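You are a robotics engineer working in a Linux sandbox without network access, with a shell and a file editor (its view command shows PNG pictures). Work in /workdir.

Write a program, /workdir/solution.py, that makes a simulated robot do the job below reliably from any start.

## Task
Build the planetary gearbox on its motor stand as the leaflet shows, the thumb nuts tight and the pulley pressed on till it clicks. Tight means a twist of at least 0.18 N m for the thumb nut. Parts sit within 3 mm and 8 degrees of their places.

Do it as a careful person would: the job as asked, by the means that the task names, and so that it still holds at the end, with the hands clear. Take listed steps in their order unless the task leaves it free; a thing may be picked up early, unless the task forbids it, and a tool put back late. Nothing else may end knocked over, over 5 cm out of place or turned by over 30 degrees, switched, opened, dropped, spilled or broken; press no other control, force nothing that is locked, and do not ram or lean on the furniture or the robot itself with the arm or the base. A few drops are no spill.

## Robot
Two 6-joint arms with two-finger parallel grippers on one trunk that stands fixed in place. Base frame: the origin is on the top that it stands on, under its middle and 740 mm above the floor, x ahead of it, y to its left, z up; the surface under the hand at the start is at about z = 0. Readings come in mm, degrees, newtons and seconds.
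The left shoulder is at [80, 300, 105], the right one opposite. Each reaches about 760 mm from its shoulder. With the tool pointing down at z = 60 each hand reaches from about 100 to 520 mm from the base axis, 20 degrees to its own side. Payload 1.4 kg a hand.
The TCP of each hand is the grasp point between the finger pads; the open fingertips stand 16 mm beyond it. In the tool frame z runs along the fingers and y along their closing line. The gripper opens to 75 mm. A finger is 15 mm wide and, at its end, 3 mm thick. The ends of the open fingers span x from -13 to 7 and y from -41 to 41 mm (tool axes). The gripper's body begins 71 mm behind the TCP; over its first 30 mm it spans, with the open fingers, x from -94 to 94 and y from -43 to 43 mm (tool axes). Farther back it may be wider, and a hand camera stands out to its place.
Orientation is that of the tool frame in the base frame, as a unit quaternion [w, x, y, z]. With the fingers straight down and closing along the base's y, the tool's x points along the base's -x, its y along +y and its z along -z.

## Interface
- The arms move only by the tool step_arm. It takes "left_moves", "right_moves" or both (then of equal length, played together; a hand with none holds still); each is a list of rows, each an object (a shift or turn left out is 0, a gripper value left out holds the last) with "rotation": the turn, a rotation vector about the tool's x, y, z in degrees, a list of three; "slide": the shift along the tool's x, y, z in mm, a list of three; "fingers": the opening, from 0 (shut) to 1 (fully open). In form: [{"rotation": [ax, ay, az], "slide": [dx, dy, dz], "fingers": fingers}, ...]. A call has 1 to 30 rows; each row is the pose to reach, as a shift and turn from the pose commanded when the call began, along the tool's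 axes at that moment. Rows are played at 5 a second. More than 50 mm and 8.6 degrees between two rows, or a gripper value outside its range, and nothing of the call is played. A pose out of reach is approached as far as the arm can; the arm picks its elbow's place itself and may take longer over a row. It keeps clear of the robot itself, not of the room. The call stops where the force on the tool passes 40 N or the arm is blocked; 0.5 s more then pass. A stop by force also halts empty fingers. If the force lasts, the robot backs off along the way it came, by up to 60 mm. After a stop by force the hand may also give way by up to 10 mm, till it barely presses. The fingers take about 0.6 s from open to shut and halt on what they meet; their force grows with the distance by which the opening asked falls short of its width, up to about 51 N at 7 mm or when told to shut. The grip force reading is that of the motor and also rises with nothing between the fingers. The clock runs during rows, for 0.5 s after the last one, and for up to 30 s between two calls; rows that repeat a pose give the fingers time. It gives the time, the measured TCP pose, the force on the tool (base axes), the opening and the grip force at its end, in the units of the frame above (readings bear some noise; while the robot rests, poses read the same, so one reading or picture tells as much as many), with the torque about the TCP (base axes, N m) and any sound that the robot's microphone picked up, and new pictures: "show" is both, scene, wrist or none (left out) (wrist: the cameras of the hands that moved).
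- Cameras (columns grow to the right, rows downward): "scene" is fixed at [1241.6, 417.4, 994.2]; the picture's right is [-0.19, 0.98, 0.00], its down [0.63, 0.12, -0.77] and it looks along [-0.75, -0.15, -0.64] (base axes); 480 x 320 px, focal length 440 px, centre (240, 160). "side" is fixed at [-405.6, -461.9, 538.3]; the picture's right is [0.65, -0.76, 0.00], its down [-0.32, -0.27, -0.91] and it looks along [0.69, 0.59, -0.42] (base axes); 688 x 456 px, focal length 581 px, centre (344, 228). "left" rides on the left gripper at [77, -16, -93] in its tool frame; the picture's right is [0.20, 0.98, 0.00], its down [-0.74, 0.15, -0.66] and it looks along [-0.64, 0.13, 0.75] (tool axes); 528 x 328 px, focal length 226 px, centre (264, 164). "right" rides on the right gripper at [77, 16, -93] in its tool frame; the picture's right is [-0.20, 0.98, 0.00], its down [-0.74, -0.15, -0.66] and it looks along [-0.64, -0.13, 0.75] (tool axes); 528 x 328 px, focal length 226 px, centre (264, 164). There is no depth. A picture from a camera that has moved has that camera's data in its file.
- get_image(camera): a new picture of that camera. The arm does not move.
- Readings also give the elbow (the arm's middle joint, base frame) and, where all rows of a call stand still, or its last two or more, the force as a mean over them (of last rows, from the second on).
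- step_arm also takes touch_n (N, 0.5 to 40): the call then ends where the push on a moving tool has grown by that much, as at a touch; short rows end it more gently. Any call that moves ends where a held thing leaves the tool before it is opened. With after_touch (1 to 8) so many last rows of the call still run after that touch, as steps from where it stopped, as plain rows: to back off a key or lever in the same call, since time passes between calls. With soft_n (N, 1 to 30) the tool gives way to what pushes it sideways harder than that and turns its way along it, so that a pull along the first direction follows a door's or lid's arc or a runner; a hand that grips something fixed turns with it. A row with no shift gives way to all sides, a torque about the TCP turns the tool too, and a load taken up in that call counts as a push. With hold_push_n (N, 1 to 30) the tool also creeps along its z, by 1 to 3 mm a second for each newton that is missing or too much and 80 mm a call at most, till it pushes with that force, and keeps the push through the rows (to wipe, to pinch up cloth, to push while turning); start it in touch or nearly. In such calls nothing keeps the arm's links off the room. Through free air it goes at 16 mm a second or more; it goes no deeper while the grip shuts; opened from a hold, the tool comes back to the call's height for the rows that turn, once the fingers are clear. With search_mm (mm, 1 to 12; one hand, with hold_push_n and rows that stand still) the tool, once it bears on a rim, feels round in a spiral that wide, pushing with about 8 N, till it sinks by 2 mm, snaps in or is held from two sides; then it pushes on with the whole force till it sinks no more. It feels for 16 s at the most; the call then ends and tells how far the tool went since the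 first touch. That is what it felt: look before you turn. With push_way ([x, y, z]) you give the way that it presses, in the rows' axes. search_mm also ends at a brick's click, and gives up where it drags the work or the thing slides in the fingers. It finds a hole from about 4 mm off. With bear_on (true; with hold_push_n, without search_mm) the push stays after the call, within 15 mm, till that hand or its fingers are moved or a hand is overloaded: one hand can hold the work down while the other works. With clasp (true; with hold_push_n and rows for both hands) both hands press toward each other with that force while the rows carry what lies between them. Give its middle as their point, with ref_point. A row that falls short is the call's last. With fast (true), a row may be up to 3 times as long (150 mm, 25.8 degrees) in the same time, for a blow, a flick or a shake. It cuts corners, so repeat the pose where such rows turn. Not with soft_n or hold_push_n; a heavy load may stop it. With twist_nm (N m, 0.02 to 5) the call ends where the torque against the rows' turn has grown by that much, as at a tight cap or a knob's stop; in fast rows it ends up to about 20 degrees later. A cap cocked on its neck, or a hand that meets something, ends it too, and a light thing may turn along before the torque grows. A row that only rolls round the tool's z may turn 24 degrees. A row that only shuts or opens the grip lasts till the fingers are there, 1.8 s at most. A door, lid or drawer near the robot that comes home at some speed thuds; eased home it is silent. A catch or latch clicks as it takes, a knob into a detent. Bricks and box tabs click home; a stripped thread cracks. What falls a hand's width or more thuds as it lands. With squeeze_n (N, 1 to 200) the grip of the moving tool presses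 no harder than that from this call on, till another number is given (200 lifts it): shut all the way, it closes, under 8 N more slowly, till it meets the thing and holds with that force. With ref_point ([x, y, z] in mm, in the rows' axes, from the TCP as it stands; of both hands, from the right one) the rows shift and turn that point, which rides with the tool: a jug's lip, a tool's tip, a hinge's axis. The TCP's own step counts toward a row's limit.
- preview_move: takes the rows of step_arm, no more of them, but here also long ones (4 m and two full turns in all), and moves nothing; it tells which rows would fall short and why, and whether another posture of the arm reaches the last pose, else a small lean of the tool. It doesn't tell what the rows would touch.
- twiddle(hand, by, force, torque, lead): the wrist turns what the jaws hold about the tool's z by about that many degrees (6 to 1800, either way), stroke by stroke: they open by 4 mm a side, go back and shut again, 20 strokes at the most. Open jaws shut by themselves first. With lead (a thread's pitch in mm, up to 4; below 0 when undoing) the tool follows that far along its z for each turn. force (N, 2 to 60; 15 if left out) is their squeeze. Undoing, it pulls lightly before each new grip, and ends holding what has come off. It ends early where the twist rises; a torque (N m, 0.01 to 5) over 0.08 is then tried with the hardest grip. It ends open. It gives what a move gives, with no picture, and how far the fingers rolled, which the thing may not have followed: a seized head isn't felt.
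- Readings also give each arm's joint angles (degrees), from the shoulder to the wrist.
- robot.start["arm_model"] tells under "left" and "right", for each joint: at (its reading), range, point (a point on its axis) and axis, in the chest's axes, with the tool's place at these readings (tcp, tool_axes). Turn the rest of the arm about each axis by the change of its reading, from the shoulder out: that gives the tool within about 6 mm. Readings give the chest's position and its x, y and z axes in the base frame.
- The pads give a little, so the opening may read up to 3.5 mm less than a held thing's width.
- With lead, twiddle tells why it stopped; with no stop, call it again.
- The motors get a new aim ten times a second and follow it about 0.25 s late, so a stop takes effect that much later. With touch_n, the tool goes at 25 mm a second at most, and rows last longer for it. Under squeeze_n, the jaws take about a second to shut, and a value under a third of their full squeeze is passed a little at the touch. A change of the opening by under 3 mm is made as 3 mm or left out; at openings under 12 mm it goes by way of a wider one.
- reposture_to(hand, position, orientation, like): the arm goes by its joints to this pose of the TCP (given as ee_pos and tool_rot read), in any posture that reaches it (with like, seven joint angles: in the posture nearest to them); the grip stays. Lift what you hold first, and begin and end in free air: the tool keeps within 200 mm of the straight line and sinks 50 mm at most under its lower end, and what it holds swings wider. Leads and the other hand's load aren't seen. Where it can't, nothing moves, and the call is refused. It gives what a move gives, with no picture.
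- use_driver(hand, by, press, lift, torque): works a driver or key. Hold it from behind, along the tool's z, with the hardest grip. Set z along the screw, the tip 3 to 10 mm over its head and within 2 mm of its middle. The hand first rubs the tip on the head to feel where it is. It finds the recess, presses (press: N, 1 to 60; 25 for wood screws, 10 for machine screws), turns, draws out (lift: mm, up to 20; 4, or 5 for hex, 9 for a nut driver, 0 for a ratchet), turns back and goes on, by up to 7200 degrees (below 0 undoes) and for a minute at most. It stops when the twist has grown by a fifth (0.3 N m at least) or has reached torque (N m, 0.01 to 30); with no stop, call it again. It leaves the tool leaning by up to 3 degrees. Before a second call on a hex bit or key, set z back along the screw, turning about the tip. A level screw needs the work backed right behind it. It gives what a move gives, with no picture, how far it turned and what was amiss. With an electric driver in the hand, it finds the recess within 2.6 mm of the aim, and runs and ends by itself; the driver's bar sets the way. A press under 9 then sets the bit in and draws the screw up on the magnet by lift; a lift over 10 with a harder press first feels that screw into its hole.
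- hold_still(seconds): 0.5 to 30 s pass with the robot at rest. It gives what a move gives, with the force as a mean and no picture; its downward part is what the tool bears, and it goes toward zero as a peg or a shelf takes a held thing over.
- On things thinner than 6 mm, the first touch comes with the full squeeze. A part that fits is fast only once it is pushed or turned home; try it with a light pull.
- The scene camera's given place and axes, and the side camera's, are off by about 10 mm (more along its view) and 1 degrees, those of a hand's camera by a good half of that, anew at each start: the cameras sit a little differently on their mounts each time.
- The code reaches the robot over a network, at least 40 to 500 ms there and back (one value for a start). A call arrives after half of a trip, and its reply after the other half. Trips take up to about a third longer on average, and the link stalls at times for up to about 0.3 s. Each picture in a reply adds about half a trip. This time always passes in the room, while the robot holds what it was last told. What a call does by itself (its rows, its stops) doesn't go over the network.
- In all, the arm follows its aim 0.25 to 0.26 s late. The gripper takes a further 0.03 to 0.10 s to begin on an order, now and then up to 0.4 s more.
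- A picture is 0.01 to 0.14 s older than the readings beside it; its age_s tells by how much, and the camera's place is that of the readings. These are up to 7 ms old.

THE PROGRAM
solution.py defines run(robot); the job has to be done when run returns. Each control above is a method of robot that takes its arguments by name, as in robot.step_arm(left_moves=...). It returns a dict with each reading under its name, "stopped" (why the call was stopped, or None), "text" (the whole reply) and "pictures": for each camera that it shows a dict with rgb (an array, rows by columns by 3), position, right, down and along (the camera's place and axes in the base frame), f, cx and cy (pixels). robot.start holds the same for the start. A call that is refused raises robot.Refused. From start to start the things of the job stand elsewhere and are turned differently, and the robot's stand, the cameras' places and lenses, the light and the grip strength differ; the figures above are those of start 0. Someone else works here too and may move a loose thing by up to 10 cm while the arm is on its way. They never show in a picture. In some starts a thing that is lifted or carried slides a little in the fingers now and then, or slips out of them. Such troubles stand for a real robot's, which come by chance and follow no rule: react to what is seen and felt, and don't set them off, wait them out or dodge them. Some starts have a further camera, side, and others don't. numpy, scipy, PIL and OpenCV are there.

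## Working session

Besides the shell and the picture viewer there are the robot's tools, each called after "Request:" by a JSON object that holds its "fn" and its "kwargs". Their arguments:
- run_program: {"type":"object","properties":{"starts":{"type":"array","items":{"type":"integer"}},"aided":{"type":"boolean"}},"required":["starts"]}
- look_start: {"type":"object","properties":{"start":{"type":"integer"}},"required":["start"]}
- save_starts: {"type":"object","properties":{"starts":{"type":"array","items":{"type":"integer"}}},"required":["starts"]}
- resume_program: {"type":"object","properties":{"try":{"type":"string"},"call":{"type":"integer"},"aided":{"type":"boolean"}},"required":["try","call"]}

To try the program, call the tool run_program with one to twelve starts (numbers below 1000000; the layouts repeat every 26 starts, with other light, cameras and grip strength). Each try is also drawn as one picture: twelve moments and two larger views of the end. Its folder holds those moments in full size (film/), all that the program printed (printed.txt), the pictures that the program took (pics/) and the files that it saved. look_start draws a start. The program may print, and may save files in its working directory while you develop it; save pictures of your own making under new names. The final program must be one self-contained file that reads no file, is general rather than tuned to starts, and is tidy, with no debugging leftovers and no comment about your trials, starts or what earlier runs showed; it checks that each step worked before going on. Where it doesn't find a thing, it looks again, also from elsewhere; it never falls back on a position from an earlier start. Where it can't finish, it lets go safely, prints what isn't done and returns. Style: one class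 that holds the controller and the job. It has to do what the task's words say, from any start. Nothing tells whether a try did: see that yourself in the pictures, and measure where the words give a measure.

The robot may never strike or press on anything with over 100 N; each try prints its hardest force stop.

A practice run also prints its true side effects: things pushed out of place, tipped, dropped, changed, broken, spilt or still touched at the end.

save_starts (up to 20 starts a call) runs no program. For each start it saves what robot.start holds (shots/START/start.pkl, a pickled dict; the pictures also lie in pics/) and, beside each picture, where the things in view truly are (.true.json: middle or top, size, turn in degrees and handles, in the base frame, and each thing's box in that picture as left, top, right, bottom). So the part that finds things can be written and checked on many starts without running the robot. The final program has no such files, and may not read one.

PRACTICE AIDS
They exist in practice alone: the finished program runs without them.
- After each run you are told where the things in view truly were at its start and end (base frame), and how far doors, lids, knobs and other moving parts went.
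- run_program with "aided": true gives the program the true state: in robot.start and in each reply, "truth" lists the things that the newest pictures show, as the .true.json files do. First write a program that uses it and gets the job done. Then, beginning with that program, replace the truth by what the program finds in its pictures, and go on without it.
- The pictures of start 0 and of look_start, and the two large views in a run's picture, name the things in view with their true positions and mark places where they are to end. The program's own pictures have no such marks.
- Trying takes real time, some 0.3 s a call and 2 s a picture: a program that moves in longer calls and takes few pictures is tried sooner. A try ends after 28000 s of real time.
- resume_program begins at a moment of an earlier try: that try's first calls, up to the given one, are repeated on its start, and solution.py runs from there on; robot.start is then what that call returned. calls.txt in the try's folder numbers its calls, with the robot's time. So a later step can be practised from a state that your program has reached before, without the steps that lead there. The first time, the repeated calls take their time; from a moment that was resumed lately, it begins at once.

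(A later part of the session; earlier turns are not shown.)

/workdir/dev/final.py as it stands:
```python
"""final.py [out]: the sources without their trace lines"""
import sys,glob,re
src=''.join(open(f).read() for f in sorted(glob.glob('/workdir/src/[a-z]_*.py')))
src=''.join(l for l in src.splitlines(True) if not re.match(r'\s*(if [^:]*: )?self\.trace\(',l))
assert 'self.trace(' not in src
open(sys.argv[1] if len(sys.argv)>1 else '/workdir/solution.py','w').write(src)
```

Request:
{"fn": "run_program", "kwargs": {"starts": [104,105,106,107,108,109,110,111,112,113,114,115], "aided": false}}

```text
start 104: the program ran to its end; ended at 1797 s after 764 calls; force stops 0; side effects: none; picture: runs/045_start104/film.png
truly, at the start (base frame, mm): gearbox motor stand middle [256.0, 202.0, 61.0], turned 69.0 degrees; planet carrier middle [101.0, 621.0, 12.0], turned 119.0 degrees; sun gear middle [295.0, -263.0, 7.0], turned 133.0 degrees; planet gear middle [190.0, -99.0, 7.0], turned -130.0 degrees; planet gear middle [288.0, 81.0, 7.0], turned -3.0 degrees; planet gear middle [339.0, -35.0, 7.0], turned -12.0 degrees; ring gear middle [330.0, 415.0, 12.0], turned -86.0 degrees; geared carrier plate middle [30.0, 448.0, 12.0], turned 177.0 degrees; planet carrier middle [327.0, 621.0, 12.0], turned -120.0 degrees; planet gear middle [312.0, -169.0, 7.0], turned 52.0 degrees; planet gear middle [190.0, 72.0, 7.0], turned -56.0 degrees; planet gear middle [428.0, -135.0, 7.0], turned 46.0 degrees; ring gear middle [192.0, 378.0, 12.0], turned -88.0 degrees; output plate middle [176.0, 501.0, 18.0], turned -160.0 degrees; gearbox cover middle [430.0, 125.0, 7.0], turned -17.0 degrees; ball bearing middle [422.0, 7.0, 5.0], turned -82.0 degrees
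truly, at the end (base frame, mm): gearbox motor stand middle [254.0, 201.0, 61.0], turned 66.0 degrees; planet carrier middle [261.0, 217.0, 68.0], turned 66.0 degrees; sun gear middle [258.0, 211.0, 68.0], turned -174.0 degrees; planet gear middle [276.0, 187.0, 91.0], turned 156.0 degrees; planet gear middle [276.0, 187.0, 68.0], turned -55.0 degrees; planet gear middle [229.0, 208.0, 68.0], turned -54.0 degrees; ring gear middle [265.0, 211.0, 68.0], turned -174.0 degrees; geared carrier plate middle [261.0, 218.0, 87.0], turned 66.0 degrees; planet carrier middle [251.0, 210.0, 91.0], turned -173.0 degrees; planet gear middle [271.0, 238.0, 91.0], turned 66.0 degrees; planet gear middle [271.0, 238.0, 68.0], turned 67.0 degrees; planet gear middle [229.0, 207.0, 91.0], turned 155.0 degrees; ring gear middle [255.0, 216.0, 93.0], turned -54.0 degrees; output plate middle [251.0, 210.0, 116.0], turned -173.0 degrees; gearbox cover middle [255.0, 216.0, 111.0], turned -54.0 degrees; thumb nut middle [224.0, 258.0, 117.0], turned -57.0 degrees
The gearbox is built.

start 105: the program ran to its end; ended at 1722 s after 813 calls; force stops 0; side effects: none; picture: runs/045_start105/film.png
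truly, at the start (base frame, mm): gearbox motor stand middle [331.0, 153.0, 61.0], turned 114.0 degrees; planet carrier middle [253.0, 536.0, 12.0], turned 26.0 degrees; sun gear middle [206.0, 160.0, 7.0], turned 91.0 degrees; planet gear middle [135.0, -35.0, 7.0], turned -115.0 degrees; planet gear middle [149.0, -220.0, 7.0], turned -5.0 degrees; planet gear middle [449.0, -128.0, 7.0], turned 22.0 degrees; ring gear middle [473.0, 332.0, 12.0], turned -104.0 degrees; geared carrier plate middle [418.0, 656.0, 12.0], turned -168.0 degrees; planet carrier middle [386.0, 472.0, 12.0], turned 170.0 degrees; planet gear middle [325.0, 299.0, 7.0], turned -119.0 degrees; planet gear middle [121.0, 42.0, 7.0], turned -85.0 degrees; planet gear middle [494.0, -19.0, 7.0], turned -109.0 degrees; ring gear middle [257.0, 397.0, 12.0], turned -179.0 degrees; output plate middle [244.0, 664.0, 18.0], turned 148.0 degrees; gearbox cover middle [385.0, -25.0, 7.0], turned -87.0 degrees; ball bearing middle [49.0, -90.0, 5.0], turned -70.0 degrees
truly, at the end (base frame, mm): gearbox motor stand middle [330.0, 155.0, 61.0], turned 111.0 degrees; planet carrier middle [334.0, 164.0, 68.0], turned -7.0 degrees; sun gear middle [326.0, 165.0, 68.0], turned -122.0 degrees; planet gear middle [308.0, 141.0, 68.0], turned -161.0 degrees; planet gear middle [356.0, 161.0, 91.0], turned 141.0 degrees; planet gear middle [315.0, 193.0, 91.0], turned 81.0 degrees; ring gear middle [330.0, 170.0, 93.0], turned -129.0 degrees; geared carrier plate middle [323.0, 172.0, 87.0], turned 112.0 degrees; planet carrier middle [323.0, 172.0, 91.0], turned 112.0 degrees; planet gear middle [315.0, 192.0, 68.0], turned -132.0 degrees; planet gear middle [307.0, 141.0, 91.0], turned -40.0 degrees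; ring gear middle [329.0, 158.0, 68.0], turned 111.0 degrees; output plate middle [321.0, 159.0, 116.0], turned -128.0 degrees; gearbox cover middle [330.0, 170.0, 111.0], turned -129.0 degrees; ball bearing middle [326.0, 165.0, 114.0], turned 39.0 degrees; thumb nut middle [363.0, 210.0, 117.0], turned -157.0 degrees
The gearbox is built.

start 106: the program ran to its end; ended at 1630 s after 797 calls; force stops 0; side effects: none; picture: runs/045_start106/film.png
truly, at the start (base frame, mm): gearbox motor stand middle [379.0, 89.0, 61.0], turned 87.0 degrees; planet carrier middle [192.0, 438.0, 12.0], turned 76.0 degrees; sun gear middle [584.0, -141.0, 7.0], turned 101.0 degrees; planet gear middle [169.0, 296.0, 7.0], turned -22.0 degrees; planet gear middle [315.0, -96.0, 7.0], turned 72.0 degrees; planet gear middle [185.0, -106.0, 7.0], turned 16.0 degrees; ring gear middle [448.0, 252.0, 12.0], turned -19.0 degrees; geared carrier plate middle [465.0, 469.0, 12.0], turned -38.0 degrees; planet carrier middle [297.0, 508.0, 12.0], turned -111.0 degrees; planet gear middle [424.0, -109.0, 7.0], turned 44.0 degrees; planet gear middle [249.0, -54.0, 7.0], turned 164.0 degrees; planet gear middle [303.0, -216.0, 7.0], turned -168.0 degrees; ring gear middle [274.0, 246.0, 12.0], turned -95.0 degrees; output plate middle [311.0, 398.0, 18.0], turned 171.0 degrees; gearbox cover middle [467.0, -325.0, 7.0], turned -89.0 degrees; ball bearing middle [261.0, 84.0, 5.0], turned 169.0 degrees
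truly, at the end (base frame, mm): gearbox motor stand middle [379.0, 93.0, 61.0], turned 87.0 degrees; planet carrier middle [386.0, 99.0, 68.0], turned -32.0 degrees; sun gear middle [380.0, 103.0, 68.0], turned 151.0 degrees; planet gear middle [380.0, 133.0, 91.0], turned 28.0 degrees; planet gear middle [381.0, 133.0, 68.0], turned 114.0 degrees; planet gear middle [405.0, 87.0, 68.0], turned 23.0 degrees; ring gear middle [374.0, 107.0, 93.0], turned -33.0 degrees; geared carrier plate middle [386.0, 99.0, 87.0], turned -32.0 degrees; planet carrier middle [373.0, 99.0, 91.0], turned -152.0 degrees; planet gear middle [405.0, 87.0, 91.0], turned 56.0 degrees; planet gear middle [353.0, 89.0, 68.0], turned 173.0 degrees; planet gear middle [353.0, 89.0, 91.0], turned -94.0 degrees; ring gear middle [385.0, 106.0, 68.0], turned -154.0 degrees; output plate middle [379.0, 110.0, 116.0], turned 88.0 degrees; gearbox cover middle [374.0, 106.0, 111.0], turned -33.0 degrees; ball bearing middle [379.0, 103.0, 114.0], turned -160.0 degrees
The gearbox is built.

start 107: the program ran to its end; ended at 1784 s after 743 calls; force stops 0; side effects: none; picture: runs/045_start107/film.png
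truly, at the start (base frame, mm): gearbox motor stand middle [202.0, -173.0, 61.0], turned -38.0 degrees; planet carrier middle [543.0, -396.0, 12.0], turned -35.0 degrees; sun gear middle [343.0, 16.0, 7.0], turned 12.0 degrees; planet gear middle [222.0, -73.0, 7.0], turned 23.0 degrees; planet gear middle [406.0, -134.0, 7.0], turned -60.0 degrees; planet gear middle [-30.0, 224.0, 7.0], turned 73.0 degrees; ring gear middle [322.0, -388.0, 12.0], turned 130.0 degrees; geared carrier plate middle [641.0, -348.0, 12.0], turned -4.0 degrees; planet carrier middle [595.0, -489.0, 12.0], turned -162.0 degrees; planet gear middle [-88.0, -72.0, 7.0], turned 138.0 degrees; planet gear middle [-9.0, 116.0, 7.0], turned -2.0 degrees; planet gear middle [262.0, -11.0, 7.0], turned 95.0 degrees; ring gear middle [478.0, -213.0, 12.0], turned 142.0 degrees; output plate middle [429.0, -485.0, 18.0], turned 167.0 degrees; gearbox cover middle [99.0, -119.0, 7.0], turned -138.0 degrees; ball bearing middle [226.0, 204.0, 5.0], turned 165.0 degrees
truly, at the end (base frame, mm): gearbox motor stand middle [199.0, -177.0, 61.0], turned -45.0 degrees; planet carrier middle [211.0, -189.0, 68.0], turned -46.0 degrees; sun gear middle [206.0, -184.0, 68.0], turned 70.0 degrees; planet gear middle [227.0, -206.0, 68.0], turned 77.0 degrees; planet gear middle [177.0, -191.0, 68.0], turned -132.0 degrees; planet gear middle [226.0, -205.0, 91.0], turned 14.0 degrees; ring gear middle [213.0, -182.0, 68.0], turned -165.0 degrees; geared carrier plate middle [208.0, -177.0, 87.0], turned 74.0 degrees; planet carrier middle [210.0, -189.0, 91.0], turned -45.0 degrees; planet gear middle [213.0, -155.0, 91.0], turned 46.0 degrees; planet gear middle [176.0, -192.0, 91.0], turned 16.0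 degrees; planet gear middle [214.0, -155.0, 68.0], turned 17.0 degrees; ring gear middle [212.0, -182.0, 93.0], turned -165.0 degrees; gearbox cover middle [212.0, -183.0, 111.0], turned -165.0 degrees; ball bearing middle [205.0, -184.0, 114.0], turned 120.0 degrees; thumb nut middle [165.0, -143.0, 117.0], turned 47.0 degrees
The gearbox is built.

start 108: the program ran to its end; ended at 1697 s after 803 calls; force stops 0; side effects: none; picture: runs/045_start108/film.png
truly, at the start (base frame, mm): gearbox motor stand middle [251.0, 210.0, 61.0], turned 40.0 degrees; planet carrier middle [412.0, 671.0, 12.0], turned 51.0 degrees; sun gear middle [358.0, -307.0, 7.0], turned -28.0 degrees; planet gear middle [397.0, -142.0, 7.0], turned 147.0 degrees; planet gear middle [265.0, 60.0, 7.0], turned 4.0 degrees; planet gear middle [499.0, -141.0, 7.0], turned -55.0 degrees; ring gear middle [439.0, 205.0, 12.0], turned -165.0 degrees; geared carrier plate middle [389.0, 544.0, 12.0], turned -6.0 degrees; planet carrier middle [319.0, 375.0, 12.0], turned 31.0 degrees; planet gear middle [63.0, 87.0, 7.0], turned -85.0 degrees; planet gear middle [305.0, -232.0, 7.0], turned -131.0 degrees; planet gear middle [164.0, -260.0, 7.0], turned -61.0 degrees; ring gear middle [170.0, 407.0, 12.0], turned -90.0 degrees; output plate middle [271.0, 600.0, 18.0], turned -138.0 degrees; gearbox cover middle [457.0, -23.0, 7.0], turned -6.0 degrees; ball bearing middle [345.0, 51.0, 5.0], turned -62.0 degrees
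truly, at the end (base frame, mm): gearbox motor stand middle [252.0, 212.0, 61.0], turned 42.0 degrees; planet carrier middle [265.0, 224.0, 91.0], turned 43.0 degrees; sun gear middle [259.0, 219.0, 68.0], turned 101.0 degrees; planet gear middle [231.0, 228.0, 91.0], turned -137.0 degrees; planet gear middle [266.0, 190.0, 68.0], turned -45.0 degrees; planet gear middle [266.0, 189.0, 91.0], turned -78.0 degrees; ring gear middle [258.0, 225.0, 93.0], turned -78.0 degrees; geared carrier plate middle [261.0, 212.0, 87.0], turned -78.0 degrees; planet carrier middle [261.0, 212.0, 68.0], turned -78.0 degrees; planet gear middle [282.0, 239.0, 68.0], turned 163.0 degrees; planet gear middle [231.0, 228.0, 68.0], turned -169.0 degrees; planet gear middle [282.0, 239.0, 91.0], turned 101.0 degrees; ring gear middle [258.0, 225.0, 68.0], turned -78.0 degrees; output plate middle [252.0, 221.0, 116.0], turned 163.0 degrees; gearbox cover middle [255.0, 215.0, 111.0], turned 42.0 degrees; ball bearing middle [259.0, 219.0, 114.0], turned -32.0 degrees
The gearbox is built.

start 109: the program ran to its end; ended at 1716 s after 831 calls; force stops 0; side effects: none; picture: runs/045_start109/film.png
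truly, at the start (base frame, mm): gearbox motor stand middle [350.0, 149.0, 61.0], turned -93.0 degrees; planet carrier middle [299.0, 470.0, 12.0], turned 81.0 degrees; sun gear middle [310.0, -295.0, 7.0], turned -133.0 degrees; planet gear middle [335.0, -21.0, 7.0], turned 60.0 degrees; planet gear middle [380.0, -363.0, 7.0], turned 124.0 degrees; planet gear middle [396.0, -259.0, 7.0], turned -7.0 degrees; ring gear middle [457.0, 352.0, 12.0], turned 0.0 degrees; geared carrier plate middle [276.0, 608.0, 12.0], turned 104.0 degrees; planet carrier middle [181.0, 455.0, 12.0], turned -175.0 degrees; planet gear middle [128.0, 61.0, 7.0], turned 90.0 degrees; planet gear middle [229.0, 54.0, 7.0], turned -43.0 degrees; planet gear middle [184.0, -134.0, 7.0], turned -27.0 degrees; ring gear middle [283.0, 291.0, 12.0], turned -90.0 degrees; output plate middle [87.0, 151.0, 18.0], turned 82.0 degrees; gearbox cover middle [524.0, -13.0, 7.0], turned 123.0 degrees; ball bearing middle [512.0, -334.0, 5.0], turned 37.0 degrees
truly, at the end (base frame, mm): gearbox motor stand middle [350.0, 152.0, 61.0], turned -93.0 degrees; planet carrier middle [356.0, 145.0, 91.0], turned 28.0 degrees; sun gear middle [350.0, 141.0, 68.0], turned -94.0 degrees; planet gear middle [325.0, 157.0, 68.0], turned 27.0 degrees; planet gear middle [377.0, 155.0, 91.0], turned -62.0 degrees; planet gear middle [325.0, 157.0, 91.0], turned -2.0 degrees; ring gear middle [350.0, 148.0, 93.0], turned -93.0 degrees; geared carrier plate middle [357.0, 144.0, 87.0], turned 27.0 degrees; planet carrier middle [343.0, 145.0, 68.0], turned 147.0 degrees; planet gear middle [376.0, 155.0, 68.0], turned -149.0 degrees; planet gear middle [348.0, 111.0, 68.0], turned -91.0 degrees; planet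 gear middle [349.0, 111.0, 91.0], turned 57.0 degrees; ring gear middle [350.0, 148.0, 68.0], turned -93.0 degrees; output plate middle [356.0, 145.0, 116.0], turned 28.0 degrees; gearbox cover middle [355.0, 137.0, 111.0], turned 147.0 degrees; ball bearing middle [350.0, 141.0, 114.0], turned 140.0 degrees
The gearbox is built.

start 110: the program ran to its end; ended at 1756 s after 787 calls; force stops 1, the hardest at 55 N; side effects: none; picture: runs/045_start110/film.png
truly, at the start (base frame, mm): gearbox motor stand middle [305.0, 167.0, 61.0], turned -40.0 degrees; planet carrier middle [727.0, 402.0, 12.0], turned 87.0 degrees; sun gear middle [170.0, -72.0, 7.0], turned 46.0 degrees; planet gear middle [79.0, -117.0, 7.0], turned -6.0 degrees; planet gear middle [-5.0, 213.0, 7.0], turned -37.0 degrees; planet gear middle [156.0, 88.0, 7.0], turned -30.0 degrees; ring gear middle [603.0, 216.0, 12.0], turned 38.0 degrees; geared carrier plate middle [353.0, 321.0, 12.0], turned 147.0 degrees; planet carrier middle [551.0, 556.0, 12.0], turned 78.0 degrees; planet gear middle [389.0, 90.0, 7.0], turned -118.0 degrees; planet gear middle [127.0, -15.0, 7.0], turned -42.0 degrees; planet gear middle [220.0, 234.0, 7.0], turned -74.0 degrees; ring gear middle [453.0, 262.0, 12.0], turned -134.0 degrees; output plate middle [475.0, 456.0, 18.0], turned 52.0 degrees; gearbox cover middle [317.0, -112.0, 7.0], turned 17.0 degrees; ball bearing middle [190.0, -300.0, 5.0], turned -103.0 degrees
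truly, at the end (base frame, mm): gearbox motor stand middle [302.0, 164.0, 61.0], turned -42.0 degrees; planet carrier middle [310.0, 165.0, 91.0], turned 78.0 degrees; sun gear middle [310.0, 157.0, 68.0], turned 75.0 degrees; planet gear middle [315.0, 187.0, 91.0], turned 77.0 degrees; planet gear middle [281.0, 149.0, 91.0], turned 168.0 degrees; planet gear middle [281.0, 149.0, 68.0], turned -9.0 degrees; ring gear middle [309.0, 152.0, 93.0], turned 78.0 degrees; geared carrier plate middle [311.0, 165.0, 87.0], turned 78.0 degrees; planet carrier middle [315.0, 153.0, 68.0], turned -42.0 degrees; planet gear middle [331.0, 138.0, 91.0], turned -12.0 degrees; planet gear middle [332.0, 137.0, 68.0], turned 170.0 degrees; ring gear middle [305.0, 162.0, 68.0], turned -42.0 degrees; output plate middle [314.0, 153.0, 116.0], turned -41.0 degrees; gearbox cover middle [305.0, 162.0, 111.0], turned -42.0 degrees; thumb nut middle [365.0, 176.0, 117.0], turned -45.0 degrees; thumb nut middle [267.0, 196.0, 117.0], turned 45.0 degrees
The gearbox is built.

start 111: the program ran to its end; ended at 1859 s after 923 calls; force stops 0; side effects: none; picture: runs/045_start111/film.png
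truly, at the start (base frame, mm): gearbox motor stand middle [439.0, 138.0, 61.0], turned -172.0 degrees; planet carrier middle [148.0, 398.0, 12.0], turned 59.0 degrees; sun gear middle [478.0, -360.0, 7.0], turned -115.0 degrees; planet gear middle [229.0, -189.0, 7.0], turned 40.0 degrees; planet gear middle [290.0, 105.0, 7.0], turned -155.0 degrees; planet gear middle [251.0, -400.0, 7.0], turned 86.0 degrees; ring gear middle [429.0, 336.0, 12.0], turned -93.0 degrees; geared carrier plate middle [140.0, 524.0, 12.0], turned 108.0 degrees; planet carrier middle [350.0, 461.0, 12.0], turned 89.0 degrees; planet gear middle [208.0, 110.0, 7.0], turned -177.0 degrees; planet gear middle [284.0, -300.0, 7.0], turned -21.0 degrees; planet gear middle [415.0, -129.0, 7.0], turned -114.0 degrees; ring gear middle [291.0, 276.0, 12.0], turned -90.0 degrees; output plate middle [454.0, 472.0, 18.0], turned -106.0 degrees; gearbox cover middle [543.0, -43.0, 7.0], turned -40.0 degrees; ball bearing middle [153.0, 5.0, 5.0], turned -28.0 degrees
truly, at the end (base frame, mm): gearbox motor stand middle [438.0, 139.0, 61.0], turned -174.0 degrees; planet carrier middle [431.0, 145.0, 91.0], turned 67.0 degrees; sun gear middle [428.0, 138.0, 68.0], turned 68.0 degrees; planet gear middle [398.0, 134.0, 68.0], turned -113.0 degrees; planet gear middle [398.0, 134.0, 91.0], turned -114.0 degrees; ring gear middle [424.0, 142.0, 93.0], turned -54.0 degrees; geared carrier plate middle [420.0, 137.0, 87.0], turned -172.0 degrees; planet carrier middle [433.0, 131.0, 68.0], turned -52.0 degrees; planet gear middle [446.0, 114.0, 68.0], turned -175.0 degrees; planet gear middle [440.0, 165.0, 91.0], turned -174.0 degrees; planet gear middle [446.0, 114.0, 91.0], turned -25.0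 degrees; ring gear middle [434.0, 138.0, 68.0], turned -173.0 degrees; output plate middle [420.0, 137.0, 116.0], turned -173.0 degrees; gearbox cover middle [425.0, 132.0, 111.0], turned 66.0 degrees; ball bearing middle [428.0, 138.0, 114.0], turned 23.0 degrees; thumb nut middle [393.0, 184.0, 117.0], turned -94.0 degrees
Step 1 (carrier): the carrier is not where it was seen.
The gearbox is built.

start 112: the program ran to its end; ended at 2058 s after 823 calls; force stops 0; side effects: none; picture: runs/045_start112/film.png
truly, at the start (base frame, mm): gearbox motor stand middle [226.0, -12.0, 61.0], turned -19.0 degrees; planet carrier middle [550.0, -21.0, 12.0], turned 6.0 degrees; sun gear middle [30.0, 163.0, 7.0], turned 150.0 degrees; planet gear middle [-30.0, -293.0, 7.0], turned -41.0 degrees; planet gear middle [235.0, -137.0, 7.0], turned -82.0 degrees; planet gear middle [-92.0, -36.0, 7.0], turned -86.0 degrees; ring gear middle [398.0, -140.0, 12.0], turned 170.0 degrees; geared carrier plate middle [386.0, 175.0, 12.0], turned 44.0 degrees; planet carrier middle [651.0, -20.0, 12.0], turned -145.0 degrees; planet gear middle [140.0, 146.0, 7.0], turned 10.0 degrees; planet gear middle [-167.0, -20.0, 7.0], turned -83.0 degrees; planet gear middle [-266.0, -114.0, 7.0], turned 76.0 degrees; ring gear middle [391.0, 17.0, 12.0], turned -180.0 degrees; output plate middle [546.0, 196.0, 18.0], turned 126.0 degrees; gearbox cover middle [-32.0, -151.0, 7.0], turned -160.0 degrees; ball bearing middle [92.0, -120.0, 5.0], turned -148.0 degrees
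truly, at the end (base frame, mm): gearbox motor stand middle [222.0, -3.0, 61.0], turned -27.0 degrees; planet carrier middle [231.0, -1.0, 68.0], turned 92.0 degrees; sun gear middle [231.0, -8.0, 68.0], turned 89.0 degrees; planet gear middle [207.0, -25.0, 91.0], turned 5.0 degrees; planet gear middle [206.0, -24.0, 68.0], turned -26.0 degrees; planet gear middle [230.0, 22.0, 91.0], turned -176.0 degrees; ring gear middle [237.0, -5.0, 93.0], turned -147.0 degrees; geared carrier plate middle [238.0, -11.0, 87.0], turned -28.0 degrees; planet carrier middle [225.0, -12.0, 91.0], turned -146.0 degrees; planet gear middle [259.0, -22.0, 91.0], turned -117.0 degrees; planet gear middle [257.0, -22.0, 68.0], turned 95.0 degrees; ring gear middle [237.0, -5.0, 68.0], turned -147.0 degrees; output plate middle [225.0, -12.0, 116.0], turned -146.0 degrees; gearbox cover middle [237.0, -4.0, 111.0], turned -147.0 degrees; ball bearing middle [232.0, -8.0, 114.0], turned -133.0 degrees; thumb nut middle [234.0, -66.0, 117.0], turned -178.0 degrees
Step 5 (planet): the right arm was held up: out of reach.
Step 5 (planet): the right arm was held up: out of reach.
Step 9 (planet): the right arm was held up: out of reach.
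Step 9 (planet): the right arm was held up: out of reach.
Step 11 (planet): the planet was out of reach.
Step 11 (planet): the planet was out of reach.
Step 11 (planet): the right arm was held up: stopped in row 18 (right hand): the held thing left the tool; the commanded pose is now the measured one.
The gearbox is built.

start 113: the program ran to its end; ended at 1848 s after 861 calls; force stops 0; side effects: none; picture: runs/045_start113/film.png
truly, at the start (base frame, mm): gearbox motor stand middle [352.0, 188.0, 61.0], turned 178.0 degrees; planet carrier middle [481.0, 539.0, 12.0], turned 85.0 degrees; sun gear middle [332.0, -333.0, 7.0], turned -11.0 degrees; planet gear middle [202.0, 241.0, 7.0], turned 33.0 degrees; planet gear middle [478.0, -170.0, 7.0], turned 73.0 degrees; planet gear middle [175.0, -108.0, 7.0], turned -62.0 degrees; ring gear middle [425.0, 380.0, 12.0], turned -79.0 degrees; geared carrier plate middle [292.0, 670.0, 12.0], turned 94.0 degrees; planet carrier middle [372.0, 538.0, 12.0], turned 88.0 degrees; planet gear middle [482.0, 183.0, 7.0], turned 173.0 degrees; planet gear middle [137.0, 97.0, 7.0], turned 2.0 degrees; planet gear middle [362.0, -193.0, 7.0], turned -171.0 degrees; ring gear middle [273.0, 354.0, 12.0], turned 170.0 degrees; output plate middle [145.0, 520.0, 18.0], turned -157.0 degrees; gearbox cover middle [355.0, -44.0, 7.0], turned 166.0 degrees; ball bearing middle [482.0, -107.0, 5.0], turned -164.0 degrees
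truly, at the end (base frame, mm): gearbox motor stand middle [345.0, 185.0, 61.0], turned 171.0 degrees; planet carrier middle [326.0, 188.0, 91.0], turned 171.0 degrees; sun gear middle [334.0, 187.0, 68.0], turned 51.0 degrees; planet gear middle [305.0, 191.0, 68.0], turned 22.0 degrees; planet gear middle [345.0, 159.0, 91.0], turned 53.0 degrees; planet gear middle [353.0, 210.0, 68.0], turned -68.0 degrees; ring gear middle [332.0, 193.0, 93.0], turned -69.0 degrees; geared carrier plate middle [339.0, 192.0, 87.0], turned 51.0 degrees; planet carrier middle [337.0, 179.0, 68.0], turned -69.0 degrees; planet gear middle [353.0, 210.0, 91.0], turned 142.0 degrees; planet gear middle [345.0, 159.0, 68.0], turned -40.0 degrees; planet gear middle [304.0, 191.0, 91.0], turned -99.0 degrees; ring gear middle [341.0, 186.0, 68.0], turned 171.0 degrees; output plate middle [326.0, 188.0, 116.0], turned 171.0 degrees; gearbox cover middle [340.0, 185.0, 111.0], turned 171.0 degrees; ball bearing middle [333.0, 186.0, 114.0], turned -102.0 degrees
The gearbox is built.

start 114: the program ran to its end; ended at 1935 s after 960 calls; force stops 0; side effects: none; picture: runs/045_start114/film.png
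truly, at the start (base frame, mm): gearbox motor stand middle [374.0, 117.0, 61.0], turned -85.0 degrees; planet carrier middle [378.0, 426.0, 12.0], turned -95.0 degrees; sun gear middle [413.0, -256.0, 7.0], turned 69.0 degrees; planet gear middle [256.0, 123.0, 7.0], turned 1.0 degrees; planet gear middle [266.0, -132.0, 7.0], turned -1.0 degrees; planet gear middle [348.0, -279.0, 7.0], turned 63.0 degrees; ring gear middle [397.0, 289.0, 12.0], turned -111.0 degrees; geared carrier plate middle [270.0, 625.0, 12.0], turned 90.0 degrees; planet carrier middle [428.0, 541.0, 12.0], turned -58.0 degrees; planet gear middle [173.0, -10.0, 7.0], turned 95.0 degrees; planet gear middle [122.0, 140.0, 7.0], turned -161.0 degrees; planet gear middle [266.0, 25.0, 7.0], turned -160.0 degrees; ring gear middle [205.0, 351.0, 12.0], turned 120.0 degrees; output plate middle [268.0, 489.0, 18.0], turned 87.0 degrees; gearbox cover middle [480.0, -93.0, 7.0], turned 87.0 degrees; ball bearing middle [349.0, -144.0, 5.0], turned 156.0 degrees
truly, at the end (base frame, mm): gearbox motor stand middle [397.0, 128.0, 61.0], turned -87.0 degrees; planet carrier middle [398.0, 109.0, 68.0], turned -88.0 degrees; planet gear middle [423.0, 133.0, 68.0], turned 62.0 degrees; planet gear middle [370.0, 131.0, 91.0], turned 91.0 degrees; planet gear middle [398.0, 87.0, 91.0], turned 154.0 degrees; ring gear middle [397.0, 124.0, 93.0], turned -87.0 degrees; geared carrier plate middle [403.0, 121.0, 87.0], turned 32.0 degrees; planet carrier middle [397.0, 109.0, 91.0], turned -87.0 degrees; planet gear middle [422.0, 133.0, 91.0], turned -147.0 degrees; planet gear middle [370.0, 131.0, 68.0], turned -145.0 degrees; planet gear middle [398.0, 87.0, 68.0], turned 154.0 degrees; ring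 gear middle [403.0, 114.0, 68.0], turned 153.0 degrees; output plate middle [403.0, 121.0, 116.0], turned 33.0 degrees; gearbox cover middle [403.0, 114.0, 111.0], turned 153.0 degrees; ball bearing middle [396.0, 117.0, 114.0], turned -140.0 degrees; thumb nut middle [449.0, 91.0, 117.0], turned -171.0 degrees
Step 10 (planet): the planet is not where it was seen.
Step 11 (planet): the planet does not sit in its place.
Step 16 (nut): the nut is not seen between the fingers.
Step 17 (nut): the nut is not where it was seen.
Step 18 (bearing): the fingers did not get down round the bearing.
The gearbox is built.

start 115: the program ran to its end; ended at 1655 s after 786 calls; force stops 0; side effects: none; picture: runs/045_start115/film.png
truly, at the start (base frame, mm): gearbox motor stand middle [328.0, 76.0, 61.0], turned -60.0 degrees; planet carrier middle [323.0, 580.0, 12.0], turned -21.0 degrees; sun gear middle [203.0, -378.0, 7.0], turned 97.0 degrees; planet gear middle [235.0, -65.0, 7.0], turned -139.0 degrees; planet gear middle [187.0, -129.0, 7.0], turned -132.0 degrees; planet gear middle [353.0, -363.0, 7.0], turned -173.0 degrees; ring gear middle [381.0, 241.0, 12.0], turned -90.0 degrees; geared carrier plate middle [188.0, 311.0, 12.0], turned 170.0 degrees; planet carrier middle [289.0, 371.0, 12.0], turned 72.0 degrees; planet gear middle [143.0, 23.0, 7.0], turned 29.0 degrees; planet gear middle [509.0, -43.0, 7.0], turned 69.0 degrees; planet gear middle [116.0, -181.0, 7.0], turned -52.0 degrees; ring gear middle [115.0, 138.0, 12.0], turned -10.0 degrees; output plate middle [187.0, 501.0, 18.0], turned -167.0 degrees; gearbox cover middle [475.0, -179.0, 7.0], turned 175.0 degrees; ball bearing middle [306.0, -74.0, 5.0],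 turned 154.0 degrees
truly, at the end (base frame, mm): gearbox motor stand middle [331.0, 78.0, 61.0], turned -58.0 degrees; planet carrier middle [340.0, 75.0, 91.0], turned 62.0 degrees; sun gear middle [337.0, 69.0, 68.0], turned 177.0 degrees; planet gear middle [351.0, 95.0, 68.0], turned -87.0 degrees; planet gear middle [306.0, 68.0, 68.0], turned -143.0 degrees; planet gear middle [351.0, 95.0, 91.0], turned -89.0 degrees; ring gear middle [343.0, 68.0, 68.0], turned -178.0 degrees; geared carrier plate middle [329.0, 69.0, 87.0], turned -179.0 degrees; planet carrier middle [340.0, 75.0, 68.0], turned 61.0 degrees; planet gear middle [352.0, 43.0, 68.0], turned -86.0 degrees; planet gear middle [352.0, 43.0, 91.0], turned -119.0 degrees; planet gear middle [307.0, 68.0, 91.0], turned 92.0 degrees; ring gear middle [333.0, 74.0, 93.0], turned -58.0 degrees; output plate middle [329.0, 68.0, 116.0], turned -179.0 degrees; gearbox cover middle [343.0, 69.0, 111.0], turned -178.0 degrees; ball bearing middle [337.0, 68.0, 114.0], turned 178.0 degrees
Step 2 (sun): the sun is not where it was seen.
The gearbox is built.
```

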